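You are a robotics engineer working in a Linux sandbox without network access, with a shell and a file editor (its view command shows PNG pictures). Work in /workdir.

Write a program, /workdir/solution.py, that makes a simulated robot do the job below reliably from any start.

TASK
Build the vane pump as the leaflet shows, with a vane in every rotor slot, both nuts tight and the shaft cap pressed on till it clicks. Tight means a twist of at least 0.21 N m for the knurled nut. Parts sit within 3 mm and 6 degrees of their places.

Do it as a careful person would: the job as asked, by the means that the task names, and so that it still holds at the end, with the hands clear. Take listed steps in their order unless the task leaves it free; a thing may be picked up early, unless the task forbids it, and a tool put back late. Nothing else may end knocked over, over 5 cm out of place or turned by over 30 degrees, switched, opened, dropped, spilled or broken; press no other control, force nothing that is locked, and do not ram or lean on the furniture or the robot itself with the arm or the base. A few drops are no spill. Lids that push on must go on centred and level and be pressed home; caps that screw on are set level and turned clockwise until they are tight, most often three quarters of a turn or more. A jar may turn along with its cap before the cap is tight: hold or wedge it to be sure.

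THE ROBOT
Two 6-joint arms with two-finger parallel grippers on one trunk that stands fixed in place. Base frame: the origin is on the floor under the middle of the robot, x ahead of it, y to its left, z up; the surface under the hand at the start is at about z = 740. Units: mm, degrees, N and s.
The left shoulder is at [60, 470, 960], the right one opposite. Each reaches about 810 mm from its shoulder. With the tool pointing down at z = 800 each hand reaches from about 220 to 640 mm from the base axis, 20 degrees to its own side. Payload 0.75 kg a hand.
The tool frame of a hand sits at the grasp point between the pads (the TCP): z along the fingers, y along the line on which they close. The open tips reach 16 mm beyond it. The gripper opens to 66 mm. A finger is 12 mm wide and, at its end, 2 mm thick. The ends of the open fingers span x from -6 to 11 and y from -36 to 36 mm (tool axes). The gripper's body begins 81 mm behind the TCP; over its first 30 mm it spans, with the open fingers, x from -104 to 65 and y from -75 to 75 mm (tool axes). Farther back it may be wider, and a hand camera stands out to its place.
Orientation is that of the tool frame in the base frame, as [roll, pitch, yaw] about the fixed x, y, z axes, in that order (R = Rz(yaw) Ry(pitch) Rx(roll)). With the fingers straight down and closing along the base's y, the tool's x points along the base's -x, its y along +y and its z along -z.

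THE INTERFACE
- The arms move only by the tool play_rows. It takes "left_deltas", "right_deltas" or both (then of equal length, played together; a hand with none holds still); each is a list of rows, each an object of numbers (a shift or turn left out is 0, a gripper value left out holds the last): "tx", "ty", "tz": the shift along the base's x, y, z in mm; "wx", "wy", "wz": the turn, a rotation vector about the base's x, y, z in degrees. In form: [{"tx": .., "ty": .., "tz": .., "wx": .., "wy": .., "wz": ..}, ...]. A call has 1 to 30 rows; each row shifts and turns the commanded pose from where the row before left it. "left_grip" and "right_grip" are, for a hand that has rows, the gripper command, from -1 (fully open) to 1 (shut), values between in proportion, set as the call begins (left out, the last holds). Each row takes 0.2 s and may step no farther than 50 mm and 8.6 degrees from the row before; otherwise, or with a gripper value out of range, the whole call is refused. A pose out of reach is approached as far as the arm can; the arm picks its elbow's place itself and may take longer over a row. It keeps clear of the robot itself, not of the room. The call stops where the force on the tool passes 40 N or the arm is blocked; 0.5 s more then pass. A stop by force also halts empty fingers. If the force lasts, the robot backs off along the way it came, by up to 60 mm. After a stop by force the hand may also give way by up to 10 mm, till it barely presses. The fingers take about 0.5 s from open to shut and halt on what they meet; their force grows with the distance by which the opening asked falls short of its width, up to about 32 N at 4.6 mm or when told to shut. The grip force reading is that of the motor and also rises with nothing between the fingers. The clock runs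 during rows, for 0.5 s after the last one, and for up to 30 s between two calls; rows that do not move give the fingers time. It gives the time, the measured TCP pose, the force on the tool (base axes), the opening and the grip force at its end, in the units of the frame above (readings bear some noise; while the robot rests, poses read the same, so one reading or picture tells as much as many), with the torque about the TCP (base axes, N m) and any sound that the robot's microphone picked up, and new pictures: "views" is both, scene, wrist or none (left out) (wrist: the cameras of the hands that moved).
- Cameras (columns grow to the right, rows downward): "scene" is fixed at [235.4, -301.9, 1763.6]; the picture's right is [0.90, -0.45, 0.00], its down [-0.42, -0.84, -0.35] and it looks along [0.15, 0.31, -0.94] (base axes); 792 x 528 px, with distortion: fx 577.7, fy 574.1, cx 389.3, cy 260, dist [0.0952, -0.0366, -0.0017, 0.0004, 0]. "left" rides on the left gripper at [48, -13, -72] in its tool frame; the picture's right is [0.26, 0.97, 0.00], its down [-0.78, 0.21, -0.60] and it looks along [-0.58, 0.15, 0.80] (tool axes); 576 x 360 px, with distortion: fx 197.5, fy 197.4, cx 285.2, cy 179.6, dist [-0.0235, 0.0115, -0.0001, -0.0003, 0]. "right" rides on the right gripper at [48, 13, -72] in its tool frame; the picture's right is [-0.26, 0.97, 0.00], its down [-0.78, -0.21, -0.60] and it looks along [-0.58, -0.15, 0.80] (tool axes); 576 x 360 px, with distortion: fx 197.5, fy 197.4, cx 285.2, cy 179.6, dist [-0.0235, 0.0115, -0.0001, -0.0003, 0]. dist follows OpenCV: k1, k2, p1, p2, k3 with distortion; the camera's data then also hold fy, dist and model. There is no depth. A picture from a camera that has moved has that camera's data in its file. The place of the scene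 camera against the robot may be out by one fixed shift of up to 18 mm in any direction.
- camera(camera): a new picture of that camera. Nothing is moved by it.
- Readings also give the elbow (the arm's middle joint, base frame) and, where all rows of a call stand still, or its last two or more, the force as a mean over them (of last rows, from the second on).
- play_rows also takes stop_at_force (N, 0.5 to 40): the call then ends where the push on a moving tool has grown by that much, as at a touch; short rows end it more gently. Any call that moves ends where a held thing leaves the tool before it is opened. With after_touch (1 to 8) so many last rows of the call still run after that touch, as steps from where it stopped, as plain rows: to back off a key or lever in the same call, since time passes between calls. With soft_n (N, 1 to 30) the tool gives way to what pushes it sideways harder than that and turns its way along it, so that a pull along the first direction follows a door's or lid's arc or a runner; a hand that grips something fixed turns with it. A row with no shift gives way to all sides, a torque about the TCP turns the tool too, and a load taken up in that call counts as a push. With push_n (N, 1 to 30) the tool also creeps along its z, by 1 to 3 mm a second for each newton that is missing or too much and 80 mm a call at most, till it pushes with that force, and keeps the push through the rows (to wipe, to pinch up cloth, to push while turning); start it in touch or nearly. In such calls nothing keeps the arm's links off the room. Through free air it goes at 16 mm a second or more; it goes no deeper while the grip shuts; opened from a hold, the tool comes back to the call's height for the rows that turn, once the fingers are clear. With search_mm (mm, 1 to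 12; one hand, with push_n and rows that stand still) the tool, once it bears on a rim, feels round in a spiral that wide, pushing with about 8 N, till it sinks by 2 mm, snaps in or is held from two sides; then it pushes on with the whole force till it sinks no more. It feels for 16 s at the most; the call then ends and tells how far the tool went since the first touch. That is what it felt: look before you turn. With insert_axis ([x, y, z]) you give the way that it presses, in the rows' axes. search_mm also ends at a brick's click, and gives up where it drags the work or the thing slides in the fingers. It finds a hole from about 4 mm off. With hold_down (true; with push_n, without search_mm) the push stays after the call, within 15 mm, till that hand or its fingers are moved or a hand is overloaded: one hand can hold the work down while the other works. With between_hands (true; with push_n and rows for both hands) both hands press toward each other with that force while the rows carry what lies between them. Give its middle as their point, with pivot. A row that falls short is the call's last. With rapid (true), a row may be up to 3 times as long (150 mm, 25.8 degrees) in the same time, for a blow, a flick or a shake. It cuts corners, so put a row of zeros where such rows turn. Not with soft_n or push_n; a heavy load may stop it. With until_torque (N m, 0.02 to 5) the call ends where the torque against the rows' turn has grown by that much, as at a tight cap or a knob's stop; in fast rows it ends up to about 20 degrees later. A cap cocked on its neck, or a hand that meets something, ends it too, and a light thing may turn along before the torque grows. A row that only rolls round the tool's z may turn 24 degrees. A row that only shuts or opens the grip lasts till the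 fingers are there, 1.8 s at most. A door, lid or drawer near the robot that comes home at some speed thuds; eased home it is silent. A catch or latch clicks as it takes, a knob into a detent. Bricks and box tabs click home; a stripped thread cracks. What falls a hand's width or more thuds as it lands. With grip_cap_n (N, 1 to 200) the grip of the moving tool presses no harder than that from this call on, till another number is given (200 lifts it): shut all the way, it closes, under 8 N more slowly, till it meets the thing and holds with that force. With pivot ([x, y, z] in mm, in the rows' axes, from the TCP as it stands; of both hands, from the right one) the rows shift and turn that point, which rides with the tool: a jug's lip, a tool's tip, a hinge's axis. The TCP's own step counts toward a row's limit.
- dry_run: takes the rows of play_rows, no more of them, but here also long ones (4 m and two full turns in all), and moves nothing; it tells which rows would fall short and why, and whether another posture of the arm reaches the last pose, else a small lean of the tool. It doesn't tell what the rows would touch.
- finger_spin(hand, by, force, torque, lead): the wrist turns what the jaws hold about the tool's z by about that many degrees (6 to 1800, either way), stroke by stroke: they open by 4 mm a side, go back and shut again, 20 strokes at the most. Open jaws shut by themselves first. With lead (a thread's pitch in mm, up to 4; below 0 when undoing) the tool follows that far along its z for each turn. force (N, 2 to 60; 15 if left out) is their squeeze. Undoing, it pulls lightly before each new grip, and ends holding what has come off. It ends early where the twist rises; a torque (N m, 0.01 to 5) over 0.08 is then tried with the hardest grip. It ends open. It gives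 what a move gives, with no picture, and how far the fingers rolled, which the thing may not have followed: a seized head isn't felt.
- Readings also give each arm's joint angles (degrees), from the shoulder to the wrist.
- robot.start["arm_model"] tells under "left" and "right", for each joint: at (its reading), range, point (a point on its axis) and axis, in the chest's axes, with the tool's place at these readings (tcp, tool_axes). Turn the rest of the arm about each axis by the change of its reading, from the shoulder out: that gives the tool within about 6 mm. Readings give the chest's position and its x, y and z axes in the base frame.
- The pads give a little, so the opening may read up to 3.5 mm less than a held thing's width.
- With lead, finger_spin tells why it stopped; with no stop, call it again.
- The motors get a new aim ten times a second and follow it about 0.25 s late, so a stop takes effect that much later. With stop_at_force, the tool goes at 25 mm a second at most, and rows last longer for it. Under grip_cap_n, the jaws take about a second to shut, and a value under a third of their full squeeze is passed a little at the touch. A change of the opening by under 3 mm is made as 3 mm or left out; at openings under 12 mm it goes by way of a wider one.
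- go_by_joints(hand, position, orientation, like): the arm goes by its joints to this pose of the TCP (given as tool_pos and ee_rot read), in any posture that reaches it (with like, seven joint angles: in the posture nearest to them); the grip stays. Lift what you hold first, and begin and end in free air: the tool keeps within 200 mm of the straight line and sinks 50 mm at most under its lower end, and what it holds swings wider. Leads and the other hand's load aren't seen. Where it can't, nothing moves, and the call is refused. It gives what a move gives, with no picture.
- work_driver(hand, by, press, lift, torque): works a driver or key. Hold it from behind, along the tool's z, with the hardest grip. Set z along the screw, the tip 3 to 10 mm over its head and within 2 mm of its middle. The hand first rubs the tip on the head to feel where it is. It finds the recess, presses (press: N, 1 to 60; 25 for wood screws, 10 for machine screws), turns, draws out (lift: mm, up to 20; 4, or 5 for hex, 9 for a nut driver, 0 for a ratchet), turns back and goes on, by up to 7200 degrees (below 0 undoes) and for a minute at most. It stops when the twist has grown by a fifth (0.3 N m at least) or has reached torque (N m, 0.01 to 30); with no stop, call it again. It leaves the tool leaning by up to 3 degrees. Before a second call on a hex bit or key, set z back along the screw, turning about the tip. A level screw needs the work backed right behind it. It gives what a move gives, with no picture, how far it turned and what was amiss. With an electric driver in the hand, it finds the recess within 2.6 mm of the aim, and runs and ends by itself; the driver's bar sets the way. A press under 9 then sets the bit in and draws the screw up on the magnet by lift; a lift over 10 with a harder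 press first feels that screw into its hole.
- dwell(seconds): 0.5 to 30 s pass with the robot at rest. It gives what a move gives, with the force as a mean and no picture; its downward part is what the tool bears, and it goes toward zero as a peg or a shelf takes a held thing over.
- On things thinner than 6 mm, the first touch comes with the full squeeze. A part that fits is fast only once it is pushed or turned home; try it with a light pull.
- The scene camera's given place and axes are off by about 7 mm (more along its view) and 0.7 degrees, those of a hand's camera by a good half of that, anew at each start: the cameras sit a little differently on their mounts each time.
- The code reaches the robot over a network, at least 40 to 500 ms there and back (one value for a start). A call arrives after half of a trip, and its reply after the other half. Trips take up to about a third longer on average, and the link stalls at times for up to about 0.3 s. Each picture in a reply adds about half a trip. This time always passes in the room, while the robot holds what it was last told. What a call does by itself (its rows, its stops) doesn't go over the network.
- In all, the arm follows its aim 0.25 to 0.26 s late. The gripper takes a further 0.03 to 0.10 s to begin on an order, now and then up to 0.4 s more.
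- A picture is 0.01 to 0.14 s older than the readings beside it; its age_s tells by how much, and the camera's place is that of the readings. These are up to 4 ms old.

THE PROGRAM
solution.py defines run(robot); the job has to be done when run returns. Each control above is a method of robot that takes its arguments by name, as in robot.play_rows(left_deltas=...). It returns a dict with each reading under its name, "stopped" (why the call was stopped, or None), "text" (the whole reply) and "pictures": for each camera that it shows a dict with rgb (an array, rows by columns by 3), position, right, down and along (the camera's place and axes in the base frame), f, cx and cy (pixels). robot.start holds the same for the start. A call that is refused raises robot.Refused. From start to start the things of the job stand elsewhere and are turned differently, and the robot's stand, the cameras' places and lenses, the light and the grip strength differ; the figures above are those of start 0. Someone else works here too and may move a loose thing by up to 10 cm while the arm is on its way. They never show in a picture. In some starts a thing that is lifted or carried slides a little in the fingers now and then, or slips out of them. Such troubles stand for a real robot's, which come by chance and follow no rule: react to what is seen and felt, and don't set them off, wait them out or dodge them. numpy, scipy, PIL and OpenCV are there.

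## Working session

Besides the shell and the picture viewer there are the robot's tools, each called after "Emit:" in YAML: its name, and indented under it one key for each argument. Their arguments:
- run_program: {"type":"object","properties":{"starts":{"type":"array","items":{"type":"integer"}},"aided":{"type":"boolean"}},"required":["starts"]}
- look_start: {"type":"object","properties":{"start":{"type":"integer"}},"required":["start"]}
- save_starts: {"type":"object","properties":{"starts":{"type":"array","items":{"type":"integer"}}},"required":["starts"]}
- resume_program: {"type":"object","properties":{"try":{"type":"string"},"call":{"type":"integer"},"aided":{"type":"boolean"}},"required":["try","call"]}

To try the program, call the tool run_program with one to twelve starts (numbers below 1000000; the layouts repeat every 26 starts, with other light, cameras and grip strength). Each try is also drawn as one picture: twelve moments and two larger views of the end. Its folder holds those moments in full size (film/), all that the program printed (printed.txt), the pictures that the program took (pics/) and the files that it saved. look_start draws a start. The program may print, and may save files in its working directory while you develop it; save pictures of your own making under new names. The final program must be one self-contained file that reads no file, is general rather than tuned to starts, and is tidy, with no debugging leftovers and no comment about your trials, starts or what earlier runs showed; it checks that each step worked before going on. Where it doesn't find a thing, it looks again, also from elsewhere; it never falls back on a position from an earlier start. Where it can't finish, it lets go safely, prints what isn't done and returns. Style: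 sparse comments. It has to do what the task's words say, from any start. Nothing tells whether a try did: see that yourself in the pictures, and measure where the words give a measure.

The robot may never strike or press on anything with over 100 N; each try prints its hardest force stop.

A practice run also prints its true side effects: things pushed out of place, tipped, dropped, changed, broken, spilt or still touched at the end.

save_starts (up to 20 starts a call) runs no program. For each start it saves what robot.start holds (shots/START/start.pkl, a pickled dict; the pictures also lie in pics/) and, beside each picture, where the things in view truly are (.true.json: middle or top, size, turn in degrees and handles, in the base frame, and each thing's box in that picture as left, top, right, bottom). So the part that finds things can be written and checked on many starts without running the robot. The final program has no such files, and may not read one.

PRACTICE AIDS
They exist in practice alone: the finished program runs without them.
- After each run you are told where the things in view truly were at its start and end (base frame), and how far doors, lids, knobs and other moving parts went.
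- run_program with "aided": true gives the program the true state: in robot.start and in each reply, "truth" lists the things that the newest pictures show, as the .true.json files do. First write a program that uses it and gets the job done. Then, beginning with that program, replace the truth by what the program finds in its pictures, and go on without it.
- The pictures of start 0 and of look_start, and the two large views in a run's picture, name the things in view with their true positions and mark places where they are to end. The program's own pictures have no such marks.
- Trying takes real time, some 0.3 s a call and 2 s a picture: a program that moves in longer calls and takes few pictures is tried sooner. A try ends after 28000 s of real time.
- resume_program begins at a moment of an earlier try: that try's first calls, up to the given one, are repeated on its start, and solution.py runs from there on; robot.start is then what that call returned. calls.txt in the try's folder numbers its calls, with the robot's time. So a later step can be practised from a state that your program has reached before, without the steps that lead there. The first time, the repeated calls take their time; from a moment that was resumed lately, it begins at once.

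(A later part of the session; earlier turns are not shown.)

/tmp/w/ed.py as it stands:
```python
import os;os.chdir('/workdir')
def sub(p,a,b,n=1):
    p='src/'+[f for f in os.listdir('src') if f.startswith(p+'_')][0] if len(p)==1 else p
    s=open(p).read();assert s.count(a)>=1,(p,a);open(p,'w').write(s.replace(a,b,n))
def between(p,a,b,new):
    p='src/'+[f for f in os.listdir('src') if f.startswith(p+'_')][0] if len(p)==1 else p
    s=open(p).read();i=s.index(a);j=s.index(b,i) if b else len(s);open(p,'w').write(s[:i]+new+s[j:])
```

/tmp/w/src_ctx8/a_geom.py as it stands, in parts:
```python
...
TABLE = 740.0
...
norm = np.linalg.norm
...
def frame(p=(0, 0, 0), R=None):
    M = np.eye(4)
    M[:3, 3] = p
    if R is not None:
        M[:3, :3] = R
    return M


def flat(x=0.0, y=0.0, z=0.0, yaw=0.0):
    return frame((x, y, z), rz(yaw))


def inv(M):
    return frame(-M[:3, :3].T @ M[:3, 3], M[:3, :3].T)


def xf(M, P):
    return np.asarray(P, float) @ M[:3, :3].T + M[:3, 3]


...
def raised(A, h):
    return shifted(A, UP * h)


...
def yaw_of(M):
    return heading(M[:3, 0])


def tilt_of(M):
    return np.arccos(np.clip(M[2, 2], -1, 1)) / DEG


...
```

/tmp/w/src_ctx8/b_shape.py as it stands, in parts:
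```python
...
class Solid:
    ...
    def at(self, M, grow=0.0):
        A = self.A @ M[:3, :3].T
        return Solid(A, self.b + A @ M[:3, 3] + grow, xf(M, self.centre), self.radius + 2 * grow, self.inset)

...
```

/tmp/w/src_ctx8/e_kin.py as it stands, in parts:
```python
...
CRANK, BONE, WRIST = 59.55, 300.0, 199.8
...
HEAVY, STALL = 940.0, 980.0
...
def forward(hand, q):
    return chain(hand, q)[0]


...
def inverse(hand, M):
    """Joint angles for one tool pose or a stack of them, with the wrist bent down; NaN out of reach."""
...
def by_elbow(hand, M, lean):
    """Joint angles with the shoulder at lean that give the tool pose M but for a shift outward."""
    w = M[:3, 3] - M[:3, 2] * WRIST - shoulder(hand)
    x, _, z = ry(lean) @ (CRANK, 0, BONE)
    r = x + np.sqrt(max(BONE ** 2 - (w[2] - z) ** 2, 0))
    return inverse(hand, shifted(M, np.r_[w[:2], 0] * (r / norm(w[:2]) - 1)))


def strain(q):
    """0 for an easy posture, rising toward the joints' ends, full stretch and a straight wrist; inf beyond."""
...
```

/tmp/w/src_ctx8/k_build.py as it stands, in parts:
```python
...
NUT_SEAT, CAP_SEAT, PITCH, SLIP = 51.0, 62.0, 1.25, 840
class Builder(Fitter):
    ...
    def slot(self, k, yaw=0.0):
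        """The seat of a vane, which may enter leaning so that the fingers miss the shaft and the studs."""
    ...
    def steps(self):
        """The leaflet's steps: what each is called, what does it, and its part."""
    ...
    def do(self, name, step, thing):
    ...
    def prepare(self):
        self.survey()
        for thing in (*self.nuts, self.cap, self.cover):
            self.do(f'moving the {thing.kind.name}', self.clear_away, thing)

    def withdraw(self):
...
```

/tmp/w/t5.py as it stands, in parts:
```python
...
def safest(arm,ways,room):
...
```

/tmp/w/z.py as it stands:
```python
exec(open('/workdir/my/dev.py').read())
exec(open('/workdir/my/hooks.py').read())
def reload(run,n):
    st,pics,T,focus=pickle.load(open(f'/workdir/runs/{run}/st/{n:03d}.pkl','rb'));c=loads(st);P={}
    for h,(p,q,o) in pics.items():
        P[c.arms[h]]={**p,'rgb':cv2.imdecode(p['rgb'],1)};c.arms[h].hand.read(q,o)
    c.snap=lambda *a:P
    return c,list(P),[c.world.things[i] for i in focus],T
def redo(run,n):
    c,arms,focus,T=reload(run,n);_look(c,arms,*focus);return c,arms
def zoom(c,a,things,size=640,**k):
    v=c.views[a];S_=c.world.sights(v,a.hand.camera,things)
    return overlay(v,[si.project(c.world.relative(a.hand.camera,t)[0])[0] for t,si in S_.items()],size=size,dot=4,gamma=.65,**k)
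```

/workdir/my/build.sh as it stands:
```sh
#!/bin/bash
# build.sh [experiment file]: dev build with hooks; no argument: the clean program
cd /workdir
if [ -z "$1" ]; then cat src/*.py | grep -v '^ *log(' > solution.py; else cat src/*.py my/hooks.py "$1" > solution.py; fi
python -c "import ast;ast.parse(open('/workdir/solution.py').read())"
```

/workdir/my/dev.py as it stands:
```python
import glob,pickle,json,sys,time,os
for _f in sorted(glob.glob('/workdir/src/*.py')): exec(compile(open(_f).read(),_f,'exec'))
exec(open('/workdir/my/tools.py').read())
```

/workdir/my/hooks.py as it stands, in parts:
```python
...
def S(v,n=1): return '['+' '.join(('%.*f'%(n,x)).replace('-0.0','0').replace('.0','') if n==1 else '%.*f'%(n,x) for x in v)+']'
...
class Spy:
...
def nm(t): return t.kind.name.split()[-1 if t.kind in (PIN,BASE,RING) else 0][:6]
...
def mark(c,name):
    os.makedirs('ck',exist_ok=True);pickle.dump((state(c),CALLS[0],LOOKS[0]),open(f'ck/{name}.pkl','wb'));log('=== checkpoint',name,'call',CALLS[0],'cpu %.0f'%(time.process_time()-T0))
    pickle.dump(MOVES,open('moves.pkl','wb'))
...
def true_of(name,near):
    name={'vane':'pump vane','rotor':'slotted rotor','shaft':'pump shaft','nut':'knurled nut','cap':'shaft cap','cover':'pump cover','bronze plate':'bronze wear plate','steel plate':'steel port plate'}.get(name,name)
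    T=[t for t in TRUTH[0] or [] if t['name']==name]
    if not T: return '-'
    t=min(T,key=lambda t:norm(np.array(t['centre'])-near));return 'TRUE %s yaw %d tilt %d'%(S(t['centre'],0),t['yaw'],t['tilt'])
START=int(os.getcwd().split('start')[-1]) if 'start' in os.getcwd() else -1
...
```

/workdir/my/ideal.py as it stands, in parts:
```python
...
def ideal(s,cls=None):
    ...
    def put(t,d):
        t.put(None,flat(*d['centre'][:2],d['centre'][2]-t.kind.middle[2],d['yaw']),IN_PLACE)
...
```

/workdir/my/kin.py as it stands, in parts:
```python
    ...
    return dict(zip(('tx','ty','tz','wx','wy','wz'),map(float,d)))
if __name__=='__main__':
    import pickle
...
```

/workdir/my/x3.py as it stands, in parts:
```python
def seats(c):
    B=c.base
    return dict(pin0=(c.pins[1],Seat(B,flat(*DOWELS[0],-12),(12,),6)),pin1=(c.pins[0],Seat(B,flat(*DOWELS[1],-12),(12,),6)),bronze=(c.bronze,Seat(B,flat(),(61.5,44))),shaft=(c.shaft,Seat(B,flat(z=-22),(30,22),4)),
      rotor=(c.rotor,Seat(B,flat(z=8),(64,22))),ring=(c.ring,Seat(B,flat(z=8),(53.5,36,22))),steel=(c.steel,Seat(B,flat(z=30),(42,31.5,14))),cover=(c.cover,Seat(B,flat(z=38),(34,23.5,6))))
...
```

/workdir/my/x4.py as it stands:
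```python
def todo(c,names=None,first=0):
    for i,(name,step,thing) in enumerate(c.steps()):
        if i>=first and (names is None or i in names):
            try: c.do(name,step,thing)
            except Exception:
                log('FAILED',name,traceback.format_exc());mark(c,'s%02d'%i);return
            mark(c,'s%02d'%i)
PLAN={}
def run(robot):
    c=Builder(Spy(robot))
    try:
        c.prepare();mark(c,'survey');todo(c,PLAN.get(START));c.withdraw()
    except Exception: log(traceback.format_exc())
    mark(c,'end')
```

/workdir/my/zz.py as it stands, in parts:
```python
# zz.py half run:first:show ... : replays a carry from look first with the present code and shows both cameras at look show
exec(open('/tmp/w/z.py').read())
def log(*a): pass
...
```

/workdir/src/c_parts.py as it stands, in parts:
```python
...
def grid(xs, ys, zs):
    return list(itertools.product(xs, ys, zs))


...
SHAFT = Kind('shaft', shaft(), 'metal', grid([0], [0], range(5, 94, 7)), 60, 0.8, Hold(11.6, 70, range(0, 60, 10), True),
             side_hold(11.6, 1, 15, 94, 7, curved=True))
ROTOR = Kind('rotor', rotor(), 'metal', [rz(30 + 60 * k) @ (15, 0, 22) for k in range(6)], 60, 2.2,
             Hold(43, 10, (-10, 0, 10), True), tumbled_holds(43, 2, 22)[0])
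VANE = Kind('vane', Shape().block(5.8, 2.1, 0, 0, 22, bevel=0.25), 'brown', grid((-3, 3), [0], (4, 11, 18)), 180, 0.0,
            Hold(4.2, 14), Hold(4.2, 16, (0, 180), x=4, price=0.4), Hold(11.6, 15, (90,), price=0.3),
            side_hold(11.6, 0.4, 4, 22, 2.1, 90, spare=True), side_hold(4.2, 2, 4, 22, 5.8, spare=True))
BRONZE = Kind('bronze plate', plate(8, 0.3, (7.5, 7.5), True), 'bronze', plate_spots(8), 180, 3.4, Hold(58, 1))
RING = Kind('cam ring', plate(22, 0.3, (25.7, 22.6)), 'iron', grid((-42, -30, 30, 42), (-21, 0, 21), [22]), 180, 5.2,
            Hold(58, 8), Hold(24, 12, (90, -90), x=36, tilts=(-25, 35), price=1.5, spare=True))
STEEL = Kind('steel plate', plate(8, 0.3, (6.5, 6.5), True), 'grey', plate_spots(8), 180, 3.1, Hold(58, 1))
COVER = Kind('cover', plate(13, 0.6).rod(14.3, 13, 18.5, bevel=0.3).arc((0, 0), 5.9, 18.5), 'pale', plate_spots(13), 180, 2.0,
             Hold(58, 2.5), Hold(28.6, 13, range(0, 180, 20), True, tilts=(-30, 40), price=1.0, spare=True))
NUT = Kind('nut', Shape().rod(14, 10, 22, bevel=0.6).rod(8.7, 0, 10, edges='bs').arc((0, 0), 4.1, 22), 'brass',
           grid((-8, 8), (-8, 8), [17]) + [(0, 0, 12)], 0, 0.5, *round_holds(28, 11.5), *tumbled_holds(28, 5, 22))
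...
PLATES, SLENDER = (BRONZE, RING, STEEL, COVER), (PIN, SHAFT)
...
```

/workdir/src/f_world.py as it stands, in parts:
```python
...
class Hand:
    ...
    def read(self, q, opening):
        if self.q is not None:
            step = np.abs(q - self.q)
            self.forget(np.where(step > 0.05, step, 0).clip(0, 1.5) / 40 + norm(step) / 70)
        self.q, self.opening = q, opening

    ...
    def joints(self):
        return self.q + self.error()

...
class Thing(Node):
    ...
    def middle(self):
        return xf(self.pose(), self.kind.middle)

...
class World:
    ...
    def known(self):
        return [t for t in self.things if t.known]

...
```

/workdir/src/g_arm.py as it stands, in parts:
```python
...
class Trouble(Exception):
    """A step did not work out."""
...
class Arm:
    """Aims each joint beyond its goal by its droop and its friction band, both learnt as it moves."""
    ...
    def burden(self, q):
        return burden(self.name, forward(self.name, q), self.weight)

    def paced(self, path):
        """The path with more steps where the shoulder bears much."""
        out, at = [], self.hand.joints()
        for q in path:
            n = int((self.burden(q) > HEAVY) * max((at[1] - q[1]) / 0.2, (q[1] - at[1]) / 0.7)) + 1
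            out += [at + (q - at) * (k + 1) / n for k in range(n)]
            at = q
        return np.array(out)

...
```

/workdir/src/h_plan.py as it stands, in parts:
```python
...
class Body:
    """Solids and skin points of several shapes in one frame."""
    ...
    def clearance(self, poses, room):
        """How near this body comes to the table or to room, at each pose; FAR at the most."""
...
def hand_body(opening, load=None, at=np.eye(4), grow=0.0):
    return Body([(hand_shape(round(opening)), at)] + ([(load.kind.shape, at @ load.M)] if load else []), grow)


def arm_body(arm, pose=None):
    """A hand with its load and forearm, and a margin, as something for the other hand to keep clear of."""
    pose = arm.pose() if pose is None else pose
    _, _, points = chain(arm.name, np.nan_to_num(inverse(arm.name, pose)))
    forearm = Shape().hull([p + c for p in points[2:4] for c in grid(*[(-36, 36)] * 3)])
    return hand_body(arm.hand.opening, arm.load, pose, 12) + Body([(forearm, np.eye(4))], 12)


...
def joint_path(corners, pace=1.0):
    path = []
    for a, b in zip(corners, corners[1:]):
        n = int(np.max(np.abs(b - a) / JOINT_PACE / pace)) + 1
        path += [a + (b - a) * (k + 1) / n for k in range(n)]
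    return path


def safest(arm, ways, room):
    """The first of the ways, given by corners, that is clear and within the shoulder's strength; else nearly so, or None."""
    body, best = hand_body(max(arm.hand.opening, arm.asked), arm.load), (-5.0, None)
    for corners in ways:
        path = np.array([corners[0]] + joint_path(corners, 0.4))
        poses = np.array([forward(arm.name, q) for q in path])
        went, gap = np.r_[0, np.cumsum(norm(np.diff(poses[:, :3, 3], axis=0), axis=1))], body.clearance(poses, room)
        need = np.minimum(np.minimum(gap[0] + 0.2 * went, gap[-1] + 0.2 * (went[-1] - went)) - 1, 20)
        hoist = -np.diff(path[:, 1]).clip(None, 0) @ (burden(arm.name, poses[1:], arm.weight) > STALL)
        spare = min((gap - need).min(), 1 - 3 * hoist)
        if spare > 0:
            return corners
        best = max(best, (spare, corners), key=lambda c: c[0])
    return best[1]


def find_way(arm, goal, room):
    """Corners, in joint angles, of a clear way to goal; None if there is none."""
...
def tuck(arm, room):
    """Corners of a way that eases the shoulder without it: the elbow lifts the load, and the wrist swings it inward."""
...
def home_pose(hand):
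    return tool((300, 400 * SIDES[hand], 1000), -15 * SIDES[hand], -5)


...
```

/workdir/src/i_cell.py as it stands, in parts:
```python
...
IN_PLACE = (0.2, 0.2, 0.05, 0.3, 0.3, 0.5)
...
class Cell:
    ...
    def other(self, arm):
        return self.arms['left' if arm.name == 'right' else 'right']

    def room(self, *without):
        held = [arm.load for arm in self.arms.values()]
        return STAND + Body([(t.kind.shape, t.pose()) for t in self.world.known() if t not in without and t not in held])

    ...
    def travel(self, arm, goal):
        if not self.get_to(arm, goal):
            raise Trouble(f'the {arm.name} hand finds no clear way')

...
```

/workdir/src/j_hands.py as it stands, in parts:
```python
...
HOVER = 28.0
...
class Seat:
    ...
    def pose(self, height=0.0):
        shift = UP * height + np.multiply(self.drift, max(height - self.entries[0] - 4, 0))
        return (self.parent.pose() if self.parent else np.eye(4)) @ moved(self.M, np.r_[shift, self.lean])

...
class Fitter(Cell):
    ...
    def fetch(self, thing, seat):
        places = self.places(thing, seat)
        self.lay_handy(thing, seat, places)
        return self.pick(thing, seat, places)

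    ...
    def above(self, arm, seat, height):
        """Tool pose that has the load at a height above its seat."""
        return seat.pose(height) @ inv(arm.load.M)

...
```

```bash
cd /workdir; cat > /tmp/w/e6.py <<'EOF'
exec(open('/tmp/w/ed.py').read())
sub('g','''            n = int((self.burden(q) > HEAVY) * max((at[1] - q[1]) / 0.2, (q[1] - at[1]) / 0.7)) + 1
''','''            up, down = (np.interp(self.burden(q), (890, 915, HEAVY - 1, HEAVY), paces)
                        for paces in ((5, 1, 0.6, 0.2), (9, 9, 9, 0.7)))
            n = int(max((at[1] - q[1]) / up, (q[1] - at[1]) / down)) + 1
''')
EOF
python /tmp/w/e6.py; cat > my/dry.py <<'EOF'
# dry.py what seed0 seed1 : plans whole steps on ideal layouts with loose things displaced; the arms simply go where they are told
exec(open('/tmp/w/z.py').read());exec(open('/workdir/my/ideal.py').read())
NOTES=[]
def log(*a):
    if str(a[0]).startswith(('direct','relay')): NOTES.append(a[0])
import builtins
def print(*a,**k): NOTES.append(' '.join(map(str,a)))
def follow(s,path,*a,**o):
    for q in path:
        if s.burden(q)>STALL+10 and q[1]<s.hand.q[1]-.5: NOTES.append('STALL%.0f'%s.burden(q))
        s.hand.q=s.aim=np.array(q)
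    s.hand.opening=max(s.asked,s.hold.width if s.load else 0);return {'stopped':None,'text':''}
Arm.follow=follow;Arm.relax=lambda s:None;Arm.settle=lambda s,*a:None
def grip(s,w,rows=3): s.asked=w;s.hand.opening=w if w else s.width
Arm.grip=grip;Arm.spans=lambda s,w:setattr(s,'width',w) or setattr(s.hand,'opening',w) or True;Arm.width=10
def look(c,arms,*f,**k):
    for t in c.world.things: t.score,t.size=.9,100
Cell.look=look;Cell.identify=lambda *a:True;Fitter.flush=lambda *a:True
def locate(c,t): t.known=True
Cell.locate=locate
exec(os.environ.get('X',''))
def scatter(c,t,rng):
    M=t.M
    for _ in range(200):
        a=rng.uniform(0,6.28);r=rng.uniform(40,100);t.M=flat(M[0,3]+r*np.cos(a),M[1,3]+r*np.sin(a),TABLE,yaw_of(M))
        if t.M[0,3]>270 and t.M[0,3]<680 and Body([(t.kind.shape,np.eye(4))]).clearance(raised(t.M,5)[None],c.room(t))[0]>4: return
    t.M=M
def built(c,upto):
    for name,step,t in c.steps()[:upto]:
        if t.kind is VANE: t.put(c.rotor,dataclasses.replace(c.slot(c.vanes.index(t))).M,IN_PLACE)
        elif step!=c.square_rotor: t.put(c.base,c.seats[t].M if t.kind is not NUT else flat(*c.seats[t].M[:2,3],NUT_SEAT),IN_PLACE)
def case(seed,k):
    rng=np.random.default_rng(seed);c=ideal(seed%26,Builder);name,step,t=c.steps()[k]
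    if not t.known: return None
    for h,a in c.arms.items(): a.hand.q=a.aim=inverse(h,home_pose(h))
    built(c,k)
    if seed>=26:
        if t.parent: t.put(None,t.pose(),IN_PLACE)
        scatter(c,t,rng)
    return c,name,t
if __name__=='__main__':
  for k in map(int,sys.argv[1].split(',')):
    n=0
    for seed in range(int(sys.argv[2]),int(sys.argv[3])):
        r=case(seed,k)
        if not r: continue
        c,name,t=r;NOTES.clear();at=S(t.middle()[:2],0);n+=1
        try:
            arm,seat=c.fetch(t,c.seats[t]);c.travel(arm,c.above(arm,seat,seat.entries[0]+HOVER));bad=any('STALL' in x for x in NOTES)
        except Trouble as e: NOTES.append('TROUBLE '+str(e));bad=True
        if bad: builtins.print(k,seed,at,'B',S(c.base.M[:2,3],0),'; '.join(dict.fromkeys(NOTES))[:200],flush=True)
    builtins.print('step',k,n,'cases',flush=True)
EOF
export OMP_NUM_THREADS=1 OPENBLAS_NUM_THREADS=1
(time python my/dry.py 5 0 104) > /tmp/w/o1 2>&1 & (python my/dry.py 13,14 0 52) > /tmp/w/o2 2>&1; wait; cat /tmp/w/o1 /tmp/w/o2
```

```text
5 71 [568 77] B [480 -55] direct 3.3 detour 3.0; TROUBLE the left hand finds no clear way
5 91 [590 35] B [481 49] direct inf detour 6.5; TROUBLE the left hand finds no clear way
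step 5 104 cases

real	4m14.121s
user	4m0.302s
sys	0m9.348s
13 26 [657 245] B [481 0] direct inf detour inf; TROUBLE no hand can take the steel plate to its place
13 27 [663 411] B [476 96] direct inf detour inf; TROUBLE no hand can take the steel plate to its place
13 29 [679 214] B [481 -9] direct inf detour inf; TROUBLE no hand can take the steel plate to its place
13 37 [638 401] B [478 103] direct inf detour inf; TROUBLE no hand can take the steel plate to its place
13 38 [665 62] B [478 -103] direct inf detour inf; TROUBLE no hand can take the steel plate to its place
13 44 [511 139] B [477 -56] direct inf detour inf; TROUBLE no hand can take the steel plate to its place
13 45 [652 176] B [480 -55] direct inf detour inf; TROUBLE no hand can take the steel plate to its place
13 46 [600 117] B [476 -110] direct inf detour inf; TROUBLE no hand can take the steel plate to its place
13 50 [598 124] B [481 -11] direct inf detour inf; TROUBLE no hand can take the steel plate to its place
step 13 52 cases
step 14 52 cases
```

```bash
cd /workdir; cat > /tmp/w/e7.py <<'EOF'
exec(open('/tmp/w/ed.py').read())
between('h','def tuck(arm, room):','def home_pose','''def tuck(arm, room):
    """Corners of a way that eases the shoulder without it: the elbow lifts the load, and the wrist swings it inward."""
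    q, ways = arm.hand.joints(), []
    for height, aside, yaw in grid((0, 35, 65, 90), (0, 8, -8, 16, -16, 24, -24), (50, -50, 90, -90, 130, -130, 165, -165)):
        up, aside = by_elbow(arm.name, raised(arm.pose(), height), q[1]), np.r_[aside, np.zeros(5)]
        pose = forward(arm.name, up + aside)
        wrist = frame(xf(pose, (0, 0, -WRIST)))
        poses = np.array([wrist @ flat(yaw=yaw * k / 4) @ inv(wrist) @ pose for k in range(5)])
        swing = np.vstack([inverse(arm.name, poses), by_elbow(arm.name, raised(poses[-1], -height), q[1])])
        for first, rest in itertools.product([up, q + aside / 2, q + aside][:1 + 2 * aside.any()], (swing[:-1], swing)):
            way = np.vstack([q, first, rest])
            if ((strain(way[1:]) < np.inf).all() and np.abs(np.diff(way, axis=0)).max() < 70
                    and arm.burden(way[-1]) < arm.burden(q) - 20):
                ways.append(list(way))
    return safest(arm, sorted(ways, key=lambda w: max(arm.burden(w[-1]), HEAVY - 30) + len(joint_path(w))), room)


''')
EOF
python /tmp/w/e7.py; sed -i 's/^    print(len(ways).*/    print(len(ways),*sorted(out,key=lambda s:-float(s.split("\/")[0]))[:12]);return None/' /tmp/w/t5.py; time python /tmp/w/t5.py;  python my/dry.py 5 71 72;  python my/dry.py 5 91 92
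```

```text
[487.4 36.1 803.8] [50.3 47.3 70.6 -24 39.8 82] 1027.1711653192249 940.0 980.0 tilt 151.21718750190414 [0.46 -0.15 -0.88]
gap [11.79] [('body', np.float64(12.0)), ('bronze', np.float64(12.0))]
665 1/0.0 1/0.0 1/0.0 1/0.0 1/0.0 1/0.0 1/0.0 1/0.0 1/0.0 1/0.0 -7/0.0 -7/0.0
48 1/6.5 1/5.7 1/7.2 1/5.7 1/6.5 1/6.5 1/8.2 1/5.7 1/7.1 1/7.2 1/8.6 1/8.2
5 71 [568 77] B [480 -55] direct 3.3 detour 3.0; TROUBLE the left hand finds no clear way
step 5 1 cases
5 91 [590 35] B [481 49] direct inf detour 6.5; TROUBLE the left hand finds no clear way
step 5 1 cases
real	0m21.818s
user	0m33.821s
sys	0m0.237s
```

```bash
cd /workdir; cat > /tmp/w/t8.py <<'EOF'
__name__='x';exec(open('/workdir/my/dry.py').read());P=builtins.print
c,name,t=case(int(sys.argv[1]),int(sys.argv[2]))
try:
    arm,seat=c.fetch(t,c.seats[t]);c.travel(arm,c.above(arm,seat,seat.entries[0]+HOVER))
except Trouble: P(traceback.format_exc().split('\n')[-12:-2:2])
arm=[a for a in c.arms.values() if a.load][0];room=c.room()
P(S(arm.pose()[:3,3]),S(arm.hand.joints()),arm.burden(arm.hand.joints()),S(arm.pose()[:3,2],2),NOTES)
body=hand_body(arm.hand.opening,t)
P('gap',[(nm(u),round(g)) for u in c.world.known() if u is not t and (g:=body.clearance(arm.pose()[None],Body([(u.kind.shape,u.pose())]))[0])<29])
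def safest(arm,ways,room):
    out=[]
    for corners in ways:
        path = np.array([corners[0]] + joint_path(corners, 0.4))
        poses = np.array([forward(arm.name, q) for q in path])
        went, gap = np.r_[0, np.cumsum(norm(np.diff(poses[:, :3, 3], axis=0), axis=1))], body.clearance(poses, room)
        need = np.minimum(np.minimum(gap[0] + 0.2 * went, gap[-1] + 0.2 * (went[-1] - went)) - 1, 20)
        hoist = -np.diff(path[:, 1]).clip(None, 0) @ (burden(arm.name, poses[1:], arm.weight) > STALL)
        out.append(((gap-need).min(),hoist,arm.burden(corners[-1])))
    P(len(ways),*[S(o,0) for o in sorted(out,key=lambda o:-min(o[0],1-3*o[1]))[:6]]);return None
tuck(arm,room);find_way(arm,home_pose('left'),room)
EOF
python /tmp/w/t8.py 71 5; python /tmp/w/t8.py 91 5
```

```text
['Traceback (most recent call last):', '    arm,seat=c.fetch(t,c.seats[t]);c.travel(arm,c.above(arm,seat,seat.entries[0]+HOVER))', '  File "/workdir/src/i_cell.py", line 100, in travel']
[584.4 55.3 805.5] [45.1 53 72.3 -82.2 23.4 99] 1068.7155786994153 [0.79 -0.23 -0.57] ['direct 3.3 detour 3.0']
gap [('body', 20), ('pin', 18), ('bronze', 14)]
418 [-5 0 885] [-5 0 863] [-5 0 885] [-5 0 824] [-5 0 888] [-5 0 885]
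48 [-1 7 474] [0 7 474] [1 11 474] [1 11 474] [-1 11 474] [1 11 474]
['    self.lay_handy(thing, seat, places)', '  File "/workdir/src/j_hands.py", line 226, in lay_handy', '    ~~~~~~~~~~~~~^^^^^^^^^^^^^^^^^^^^^^^^^', '    self.travel(arm, self.above(arm, spot, 35))', '  File "/workdir/src/i_cell.py", line 100, in travel']
[481 202.6 811.7] [35.9 64.9 34.5 -9.3 109.2 161.3] 1004.0346150159439 [-0.30 0.40 -0.87] ['direct inf detour 6.5']
gap [('body', 22), ('board', 22), ('bronze', 28), ('steel', 14)]
0
48 [-10 4 474] [-6 4 474] [1 6 474] [1 6 474] [1 6 474] [-10 6 474]
```

```bash
cd /workdir; cat > /tmp/w/e8.py <<'EOF'
exec(open('/tmp/w/ed.py').read())
sub('h','''        spare = min((gap - need).min(), 1 - 3 * hoist)
''','''        spare = min(((gap - need) / (1 + need.clip(0) / 15)).min(), 1 - 3 * hoist)
''')
EOF
python /tmp/w/e8.py; python my/dry.py 5 71 72; cat my/x9.py; sed -n 108,185p src/c_parts.py
```

```text
step 5 1 cases
rng=np.random.default_rng(START)
def toss(c,arm,goal,frac,tip=0):
    corners=find_way(arm,goal,c.room()+arm_body(c.other(arm)))
    if corners is not None:
        path=joint_path(corners);arm.follow(path[:max(1,int(frac*len(path)))])
    if tip:
        for s in (1,-1):
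            g=raised(arm.pose()@frame(R=ry(tip*s)),25)
            if arm.straight(g) is not None: arm.line(g);break
    log('TOSS',arm.load.kind.name,S(arm.load.middle(),0))
    arm.grip(arm.hold.width+14,3);arm.grip(0,4)
def told(c,t):
    log('PRINT FOUND',t.kind.name,t.known,S(t.middle(),0),'tilt %d head %d'%(tilt_of(t.pose()),heading(t.pose()[:3,2])),'%.2f'%t.score,true_of(t.kind.name,t.middle()))
def run(robot):
    c=Builder(Spy(robot))
    try:
        c.survey()
        for t,tip in ((c.pins[0],0),(c.shaft,0),(c.vanes[0],0),(c.vanes[2],0),(c.vanes[5],15),(c.nuts[0],40),(c.nuts[1],25),(c.cap,45),(c.pins[1],0),(c.rotor,0)):
            try:
                seat=c.seats.get(t) or Seat(c.base,flat(0,16,8,90),(22,),13)
                arm,seat=c.pick(t,seat)
                toss(c,arm,c.above(arm,seat,seat.entries[0]+HOVER),rng.uniform(.3,.9),tip)
                c.recover(t);told(c,t)
            except Exception: log('FAILED',t.kind.name,traceback.format_exc())
            mark(c,'d%02d'%c.world.things.index(t))
        c.withdraw();next(c.overviews())
    except Exception: log(traceback.format_exc())
    mark(c,'end')
    s = Shape().block(110, 64.3, 5.5, 0, 26, (0, -0.7), bevel=0.3)
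    return s.arc((-90, 39), 4, 26).arc((-50, 39), 4, 26).arc((0, 39), 8, 26)


def leaflet():
    corners = [(x, y, z) for x, z in ((0, 0), (149, 257)) for y in (-210, 210)]
    s = Shape().path([corners[k] for k in (0, 1, 3, 2, 0)]).hull(corners + [(200, -210, 0), (200, 210, 0)])
    s.skin = np.vstack([s.skin, s.P[::4]])
    return s


def stand():
    """The robot's own stand, which the hands have to keep clear of."""
    s = Shape().block(190, 650, 0, TABLE, 850, (-8, 0), edges='')
    s.skin = np.array(grid([182], range(-650, 651, 15), [850]), float)
    return s.rod(70, TABLE, 1010, (60, 470), '').rod(70, TABLE, 1010, (60, -470), '')


def round_holds(width, height):
    return [Hold(width, height, curved=True, roll=roll, price=abs(roll) / 12, spare=bool(roll)) for roll in (0, 8, -8, 15, -15)]


def side_hold(width, height, x, length, radius, yaw=0, **more):
    """A hold on a thing that lies with its top toward x and its axis at the height radius."""
    return Hold(width, height, (0, 180), x=x, rest=frame((-length / 2, 0, radius), ry(90) @ rz(yaw)), **more)


def tumbled_holds(width, x, length):
    return (side_hold(width, width / 2 - 6.5, x, length, width / 2, curved=True, spare=True),
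            Hold(width, 2, curved=True, spare=True, rest=frame(UP * length, rx(180))))


def plate_spots(z):
    return grid((-40, -24, 0, 24, 40), (-22, 22), [z]) + grid((-42, -28, 28, 42), [0], [z])


BASE = Kind('pump body', body(), 'dark', grid((-75, -40, 0, 40, 75), (-51, 49), [-47]) + grid((-80, 80), (-30, 0, 30), [-47]), 180)
TRAY = Kind('tray', tray(), 'blue', grid(range(-100, 101, 40), (-56, -20, 10, 56), [26]), 360)
BOARD = Kind('board', board(), 'wood', grid((-114, -65, -15, 15, 65, 114), (-92, -50, 0, 50, 92), [10]), 180)
LEAFLET = Kind('leaflet', leaflet(), 'paper', [(0.58 * z, y, z) for z in (8, 60, 120, 180) for y in range(-195, 196, 65)], 360)
PIN = Kind('dowel pin', Shape().rod(3, 0, 56, bevel=0.35), 'metal', grid([0], [0], range(4, 56, 6)), 0, 0.1,
           Hold(6, 45, curved=True), side_hold(6, 0.4, 15, 56, 3, curved=True))
SHAFT = Kind('shaft', shaft(), 'metal', grid([0], [0], range(5, 94, 7)), 60, 0.8, Hold(11.6, 70, range(0, 60, 10), True),
             side_hold(11.6, 1, 15, 94, 7, curved=True))
ROTOR = Kind('rotor', rotor(), 'metal', [rz(30 + 60 * k) @ (15, 0, 22) for k in range(6)], 60, 2.2,
             Hold(43, 10, (-10, 0, 10), True), tumbled_holds(43, 2, 22)[0])
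VANE = Kind('vane', Shape().block(5.8, 2.1, 0, 0, 22, bevel=0.25), 'brown', grid((-3, 3), [0], (4, 11, 18)), 180, 0.0,
            Hold(4.2, 14), Hold(4.2, 16, (0, 180), x=4, price=0.4), Hold(11.6, 15, (90,), price=0.3),
            side_hold(11.6, 0.4, 4, 22, 2.1, 90, spare=True), side_hold(4.2, 2, 4, 22, 5.8, spare=True))
BRONZE = Kind('bronze plate', plate(8, 0.3, (7.5, 7.5), True), 'bronze', plate_spots(8), 180, 3.4, Hold(58, 1))
RING = Kind('cam ring', plate(22, 0.3, (25.7, 22.6)), 'iron', grid((-42, -30, 30, 42), (-21, 0, 21), [22]), 180, 5.2,
            Hold(58, 8), Hold(24, 12, (90, -90), x=36, tilts=(-25, 35), price=1.5, spare=True))
STEEL = Kind('steel plate', plate(8, 0.3, (6.5, 6.5), True), 'grey', plate_spots(8), 180, 3.1, Hold(58, 1))
COVER = Kind('cover', plate(13, 0.6).rod(14.3, 13, 18.5, bevel=0.3).arc((0, 0), 5.9, 18.5), 'pale', plate_spots(13), 180, 2.0,
             Hold(58, 2.5), Hold(28.6, 13, range(0, 180, 20), True, tilts=(-30, 40), price=1.0, spare=True))
NUT = Kind('nut', Shape().rod(14, 10, 22, bevel=0.6).rod(8.7, 0, 10, edges='bs').arc((0, 0), 4.1, 22), 'brass',
           grid((-8, 8), (-8, 8), [17]) + [(0, 0, 12)], 0, 0.5, *round_holds(28, 11.5), *tumbled_holds(28, 5, 22))
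CAP = Kind('cap', Shape().rod(9, 0, 16, bevel=0.6).arc((0, 0), 5.9, 0), 'red', grid((-4, 4), (-4, 4), [10]), 0, 0.0,
           *round_holds(18, 5), *tumbled_holds(18, 1, 16))
PLATES, SLENDER = (BRONZE, RING, STEEL, COVER), (PIN, SHAFT)
SMALL = (PIN, SHAFT, ROTOR, VANE, NUT, CAP)

TRAY_PLACES = ([(PIN, flat(x, 39, 10)) for x in (-90, -50)] + [(SHAFT, flat(0, 39, 4)), (ROTOR, flat(70, 33, 26))]
               + [(VANE, flat(x, -43, 19, 90)) for x in range(-90, 91, 36)])
BOARD_PLACES = [(BRONZE, flat(65, -52, 18)), (STEEL, flat(65, 52, 18))]

# Colours as middle and spread of log(red / green), log(blue / green) and log(green).
TABLE_TINT = (-0.29, -0.23)
COLOURS = {
    'blue': ((-0.42, 0.58, 4.4), (0.3, 0.25, 1.0)),
    'wood': ((0.3, -0.52, 4.8), (0.14, 0.25, 0.7)),
    'bronze': ((0.4, -0.8, 4.7), (0.17, 0.33, 0.8)),
    'brown': ((0.5, -0.4, 4.0), (0.24, 0.4, 0.9)),
    'brass': ((0.12, -0.9, 4.9), (0.14, 0.32, 0.8)),
    'red': ((1.1, -0.1, 4.1), (0.42, 0.25, 0.9)),
    'dark': ((0.0, 0.02, 3.5), (0.16, 0.16, 0.6)),
    'iron': ((-0.02, 0.02, 3.9), (0.16, 0.16, 0.7)),
    'grey': ((0.0, 0.02, 4.7), (0.12, 0.15, 0.55)),
```

```bash
cd /workdir; cat > my/x10.py <<'EOF'
exec(open('/workdir/my/x4.py').read())
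rng=np.random.default_rng(START);TOSSED=set();_go=Cell.go
TOSS=(BRONZE,SHAFT,ROTOR,RING,STEEL,COVER,NUT)
def go(c,arm,goal):
    t=arm.load
    if t and t.kind in TOSS and t not in TOSSED and c.ready and norm((goal-arm.pose())[:3,3])>100 and arm.burden(arm.hand.joints())<HEAVY:
        corners=find_way(arm,goal,c.room()+arm_body(c.other(arm)))
        if corners is not None:
            TOSSED.add(t);path=joint_path(corners);arm.follow(path[:max(1,int(rng.uniform(.15,.85)*len(path)))])
            log('PRINT TOSS',t.kind.name,S(t.middle(),0));arm.grip(arm.hold.width+14,3);arm.grip(0,4);raise Trouble('tossed')
    return _go(c,arm,goal)
Cell.go=go
_recover=Fitter.recover
def recover(c,t):
    _recover(c,t);log('PRINT FOUND',t.known,S(t.middle(),0),'t%d'%tilt_of(t.pose()),true_of(t.kind.name,t.middle()))
Fitter.recover=recover
def run(robot):
    c=Builder(Spy(robot));c.ready=False
    try:
        c.prepare();mark(c,'survey');c.ready=True
        for i,(name,step,thing) in enumerate(c.steps()):
            if i in (2,3,4,5,13,14,15):
                try: c.do(name,c.start_nut if i==15 else step,thing)
                except Exception:
                    log('FAILED',name,traceback.format_exc())
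                    if any(a.load for a in c.arms.values()) or i==3: mark(c,'s%02d'%i);break
                    if thing.kind in PLATES:
                        for u in (c.ring,c.steel,c.cover,c.rotor,*c.nuts):
                            s=c.seats[u]
                            if s.M[2,3]>c.seats[thing].M[2,3] and u.kind is not NUT: s.M=raised(s.M,-thing.kind.spots[0,2]);s.entries=tuple(np.add(s.entries,thing.kind.spots[0,2]))
                mark(c,'s%02d'%i)
        c.withdraw()
    except Exception: log(traceback.format_exc())
    mark(c,'end')
EOF
my/build.sh my/x10.py
```

```text
(no output)
```

Emit:
run_program:
  starts: [208,210,213,215,219]
  aided: true

```text
start 208: the program ran to its end; ended at 2304 s after 1287 calls; force stops 0; side effects: none; picture: runs/040_start208/film.png
truly, at the start (base frame, mm): bronze wear plate middle [473.0, 201.0, 762.0], turned -84.0 degrees; cam ring middle [378.0, 190.0, 756.0], turned 20.0 degrees; steel port plate middle [576.0, 212.0, 762.0], turned -84.0 degrees; pump cover middle [380.0, 310.0, 755.0], turned 52.0 degrees; dowel pin middle [640.0, -207.0, 778.0], turned -101.0 degrees; dowel pin middle [632.0, -246.0, 778.0], turned -101.0 degrees; pump shaft middle [623.0, -295.0, 791.0], turned -101.0 degrees; slotted rotor middle [604.0, -363.0, 777.0], turned -101.0 degrees; pump vane middle [559.0, -192.0, 770.0], turned -11.0 degrees; pump vane middle [553.0, -227.0, 770.0], turned -11.0 degrees; pump vane middle [546.0, -262.0, 770.0], turned -11.0 degrees; pump vane middle [539.0, -298.0, 770.0], turned -11.0 degrees; pump vane middle [532.0, -333.0, 770.0], turned -11.0 degrees; pump vane middle [525.0, -368.0, 770.0], turned -11.0 degrees; knurled nut middle [455.0, -332.0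, 751.0], turned -14.0 degrees; knurled nut middle [432.0, -153.0, 751.0], turned -11.0 degrees
truly, at the end (base frame, mm): bronze wear plate middle [480.0, 0.0, 806.0], turned 90.0 degrees; cam ring middle [480.0, 0.0, 821.0], turned 90.0 degrees; steel port plate middle [466.0, 33.0, 836.0], turned -152.0 degrees; pump cover middle [480.0, 0.0, 849.0], turned 90.0 degrees; pump shaft middle [480.0, 0.0, 827.0], turned -28.0 degrees; pump vane middle [525.0, -368.0, 770.0], turned -11.0 degrees; knurled nut middle [493.0, -35.0, 872.0], turned 150.0 degrees; knurled nut middle [432.0, -153.0, 751.0], turned -11.0 degrees; shaft cap middle [317.0, -160.0, 748.0], turned -73.0 degrees; ribbed board middle [519.0, 284.0, 749.0], turned -87.0 degrees; pump parts holder middle [584.0, -288.0, 753.0], turned -101.0 degrees

start 210: the program ran to its end; ended at 509 s after 225 calls; force stops 0; side effects: none; picture: runs/040_start210/film.png
truly, at the start (base frame, mm): bronze wear plate middle [429.0, 317.0, 762.0], turned -80.0 degrees; cam ring middle [564.0, 521.0, 759.0], turned 153.0 degrees; steel port plate middle [532.0, 334.0, 762.0], turned -80.0 degrees; pump cover middle [331.0, 256.0, 749.0], turned -138.0 degrees; dowel pin middle [645.0, -143.0, 778.0], turned -124.0 degrees; dowel pin middle [623.0, -176.0, 778.0], turned -124.0 degrees; pump shaft middle [595.0, -218.0, 791.0], turned -124.0 degrees; slotted rotor middle [551.0, -272.0, 777.0], turned -124.0 degrees; pump vane middle [577.0, -97.0, 770.0], turned -34.0 degrees; pump vane middle [557.0, -127.0, 770.0], turned -34.0 degrees; pump vane middle [537.0, -157.0, 770.0], turned -34.0 degrees; pump vane middle [517.0, -187.0, 770.0], turned -34.0 degrees; pump vane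 middle [497.0, -217.0, 770.0], turned -34.0 degrees; pump vane middle [477.0, -247.0, 770.0], turned -34.0 degrees; knurled nut middle [309.0, 3.0, 751.0], turned 109.0 degrees; knurled nut middle [273.0, 69.0, 751.0], turned 62.0 degrees
truly, at the end (base frame, mm): bronze wear plate middle [480.0, 100.0, 806.0], turned 90.0 degrees; cam ring middle [564.0, 521.0, 759.0], turned 153.0 degrees; steel port plate middle [532.0, 334.0, 762.0], turned -80.0 degrees; pump cover middle [331.0, 256.0, 749.0], turned -138.0 degrees; dowel pin middle [645.0, -143.0, 778.0], turned -124.0 degrees; dowel pin middle [623.0, -176.0, 778.0], turned -124.0 degrees; pump shaft middle [553.0, -8.0, 747.0], turned -83.0 degrees; slotted rotor middle [551.0, -272.0, 777.0], turned -124.0 degrees; pump vane middle [577.0, -97.0, 770.0], turned -34.0 degrees; pump vane middle [557.0, -127.0, 770.0], turned -34.0 degrees; pump vane middle [537.0, -157.0, 770.0], turned -34.0 degrees; pump vane middle [517.0, -187.0, 770.0], turned -34.0 degrees; pump vane middle [497.0, -217.0, 770.0], turned -34.0 degrees; pump vane middle [477.0, -247.0, 770.0], turned -34.0 degrees; knurled nut middle [309.0, 3.0, 751.0], turned 109.0 degrees; knurled nut middle [273.0, 69.0, 751.0], turned 62.0 degrees

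start 213: the program ran to its end; ended at 1324 s after 614 calls; force stops 0; side effects: cam ring was dropped, not set down; port plate was dropped, not set down; pump cover was dropped, not set down; pump nut was dropped, not set down; wear plate was dropped, not set down; picture: runs/040_start213/film.png
truly, at the start (base frame, mm): bronze wear plate middle [421.0, 325.0, 762.0], turned -95.0 degrees; cam ring middle [397.0, 488.0, 763.0], turned 173.0 degrees; steel port plate middle [524.0, 316.0, 762.0], turned -95.0 degrees; pump cover middle [574.0, 120.0, 756.0], turned -69.0 degrees; dowel pin middle [506.0, -119.0, 778.0], turned -97.0 degrees; dowel pin middle [502.0, -159.0, 778.0], turned -97.0 degrees; pump shaft middle [496.0, -209.0, 791.0], turned -97.0 degrees; slotted rotor middle [481.0, -277.0, 777.0], turned -97.0 degrees; pump vane middle [425.0, -110.0, 770.0], turned -7.0 degrees; pump vane middle [421.0, -145.0, 770.0], turned -7.0 degrees; pump vane middle [416.0, -181.0, 770.0], turned -7.0 degrees; pump vane middle [412.0, -217.0, 770.0], turned -7.0 degrees; pump vane middle [408.0, -252.0, 770.0], turned -7.0 degrees; pump vane middle [404.0, -288.0, 770.0], turned -7.0 degrees; knurled nut middle [487.0, 204.0, 752.0], turned -169.0 degrees; knurled nut middle [348.0, 55.0, 751.0], turned -9.0 degrees
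truly, at the end (base frame, mm): bronze wear plate middle [480.0, 100.0, 806.0], turned 90.0 degrees; cam ring middle [480.0, 100.0, 821.0], turned -90.0 degrees; steel port plate middle [480.0, 100.0, 836.0], turned -90.0 degrees; pump cover middle [578.0, 117.0, 769.0], turned -130.0 degrees; dowel pin middle [506.0, -119.0, 778.0], turned -97.0 degrees; dowel pin middle [501.0, -159.0, 778.0], turned -97.0 degrees; pump shaft middle [480.0, 100.0, 827.0], turned -90.0 degrees; pump vane middle [425.0, -109.0, 770.0], turned -7.0 degrees; pump vane middle [421.0, -145.0, 770.0], turned -7.0 degrees; pump vane middle [416.0, -181.0, 770.0], turned -7.0 degrees; pump vane middle [412.0, -217.0, 770.0], turned -7.0 degrees; pump vane middle [408.0, -252.0, 770.0], turned -7.0 degrees; pump vane middle [404.0, -288.0, 770.0], turned -7.0 degrees; knurled nut middle [487.0, 204.0, 752.0], turned -169.0 degrees; knurled nut middle [193.0, 114.0, 751.0], turned 157.0 degrees; shaft cap middle [512.0, -17.0, 748.0], turned -69.0 degrees

start 215: the program ran to its end; ended at 1578 s after 1015 calls; force stops 0; side effects: none; picture: runs/040_start215/film.png
truly, at the start (base frame, mm): bronze wear plate middle [511.0, 165.0, 762.0], turned -66.0 degrees; cam ring middle [397.0, 318.0, 760.0], turned -135.0 degrees; steel port plate middle [606.0, 208.0, 762.0], turned -66.0 degrees; pump cover middle [334.0, 138.0, 749.0], turned 91.0 degrees; dowel pin middle [635.0, -181.0, 778.0], turned -102.0 degrees; dowel pin middle [627.0, -220.0, 778.0], turned -102.0 degrees; pump shaft middle [617.0, -269.0, 791.0], turned -102.0 degrees; slotted rotor middle [597.0, -337.0, 777.0], turned -102.0 degrees; pump vane middle [555.0, -165.0, 770.0], turned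 -12.0 degrees; pump vane middle [548.0, -200.0, 770.0], turned -12.0 degrees; pump vane middle [540.0, -235.0, 770.0], turned -12.0 degrees; pump vane middle [533.0, -271.0, 770.0], turned -12.0 degrees; pump vane middle [526.0, -306.0, 770.0], turned -12.0 degrees; pump vane middle [519.0, -341.0, 770.0], turned -12.0 degrees; knurled nut middle [306.0, -218.0, 751.0], turned 46.0 degrees; knurled nut middle [298.0, -382.0, 751.0], turned 74.0 degrees
truly, at the end (base frame, mm): bronze wear plate middle [668.0, 87.0, 744.0], turned -2.0 degrees; steel port plate middle [606.0, 208.0, 762.0], turned -66.0 degrees; pump cover middle [334.0, 138.0, 749.0], turned 91.0 degrees; dowel pin middle [635.0, -181.0, 778.0], turned -101.0 degrees; dowel pin middle [627.0, -220.0, 778.0], turned -102.0 degrees; pump shaft middle [480.0, -50.0, 827.0], turned -151.0 degrees; slotted rotor middle [480.0, -50.0, 820.0], turned 88.0 degrees; pump vane middle [555.0, -165.0, 770.0], turned -12.0 degrees; pump vane middle [548.0, -200.0, 770.0], turned -12.0 degrees; pump vane middle [540.0, -235.0, 770.0], turned -12.0 degrees; pump vane middle [533.0, -271.0, 770.0], turned -12.0 degrees; pump vane middle [526.0, -306.0, 770.0], turned -12.0 degrees; pump vane middle [519.0, -341.0, 770.0], turned -12.0 degrees; knurled nut middle [306.0, -218.0, 751.0], turned 46.0 degrees; knurled nut middle [298.0, -382.0, 751.0], turned 74.0 degrees; shaft cap middle [513.0, -458.0, 748.0], turned 67.0 degrees

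start 219: the program ran to its end; ended at 2024 s after 1267 calls; force stops 0; side effects: none; picture: runs/040_start219/film.png
truly, at the start (base frame, mm): bronze wear plate middle [456.0, 337.0, 762.0], turned -88.0 degrees; cam ring middle [332.0, 258.0, 751.0], turned 8.0 degrees; steel port plate middle [560.0, 340.0, 762.0], turned -88.0 degrees; pump cover middle [618.0, 164.0, 749.0], turned 155.0 degrees; dowel pin middle [510.0, -50.0, 778.0], turned -75.0 degrees; dowel pin middle [521.0, -88.0, 778.0], turned -75.0 degrees; pump shaft middle [534.0, -137.0, 791.0], turned -75.0 degrees; slotted rotor middle [547.0, -206.0, 777.0], turned -75.0 degrees; pump vane middle [431.0, -72.0, 770.0], turned 15.0 degrees; pump vane middle [441.0, -106.0, 770.0], turned 15.0 degrees; pump vane middle [450.0, -141.0, 770.0], turned 15.0 degrees; pump vane middle [460.0, -176.0, 770.0], turned 15.0 degrees; pump vane middle [469.0, -210.0, 770.0], turned 15.0 degrees; pump vane middle [479.0, -245.0, 770.0], turned 15.0 degrees; knurled nut middle [246.0, 35.0, 751.0], turned 113.0 degrees; knurled nut middle [378.0, 93.0, 751.0], turned -81.0 degrees
truly, at the end (base frame, mm): bronze wear plate middle [480.0, 100.0, 806.0], turned -90.0 degrees; cam ring middle [224.0, 446.0, 788.0], turned 67.0 degrees; steel port plate middle [480.0, 100.0, 834.0], turned -90.0 degrees; pump cover middle [618.0, 164.0, 749.0], turned 155.0 degrees; dowel pin middle [510.0, -50.0, 778.0], turned -75.0 degrees; dowel pin middle [521.0, -89.0, 778.0], turned -75.0 degrees; pump shaft middle [480.0, 100.0, 827.0], turned -90.0 degrees; slotted rotor middle [608.0, 30.0, 751.0], turned -24.0 degrees; pump vane middle [431.0, -72.0, 770.0], turned 15.0 degrees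; pump vane middle [441.0, -106.0, 770.0], turned 15.0 degrees; pump vane middle [450.0, -141.0, 770.0], turned 15.0 degrees; pump vane middle [460.0, -176.0, 770.0], turned 15.0 degrees; pump vane middle [469.0, -210.0, 770.0], turned 15.0 degrees; pump vane middle [479.0, -245.0, 770.0], turned 15.0 degrees; knurled nut middle [246.0, 35.0, 751.0], turned 113.0 degrees; knurled nut middle [378.0, 93.0, 751.0], turned -81.0 degrees
```

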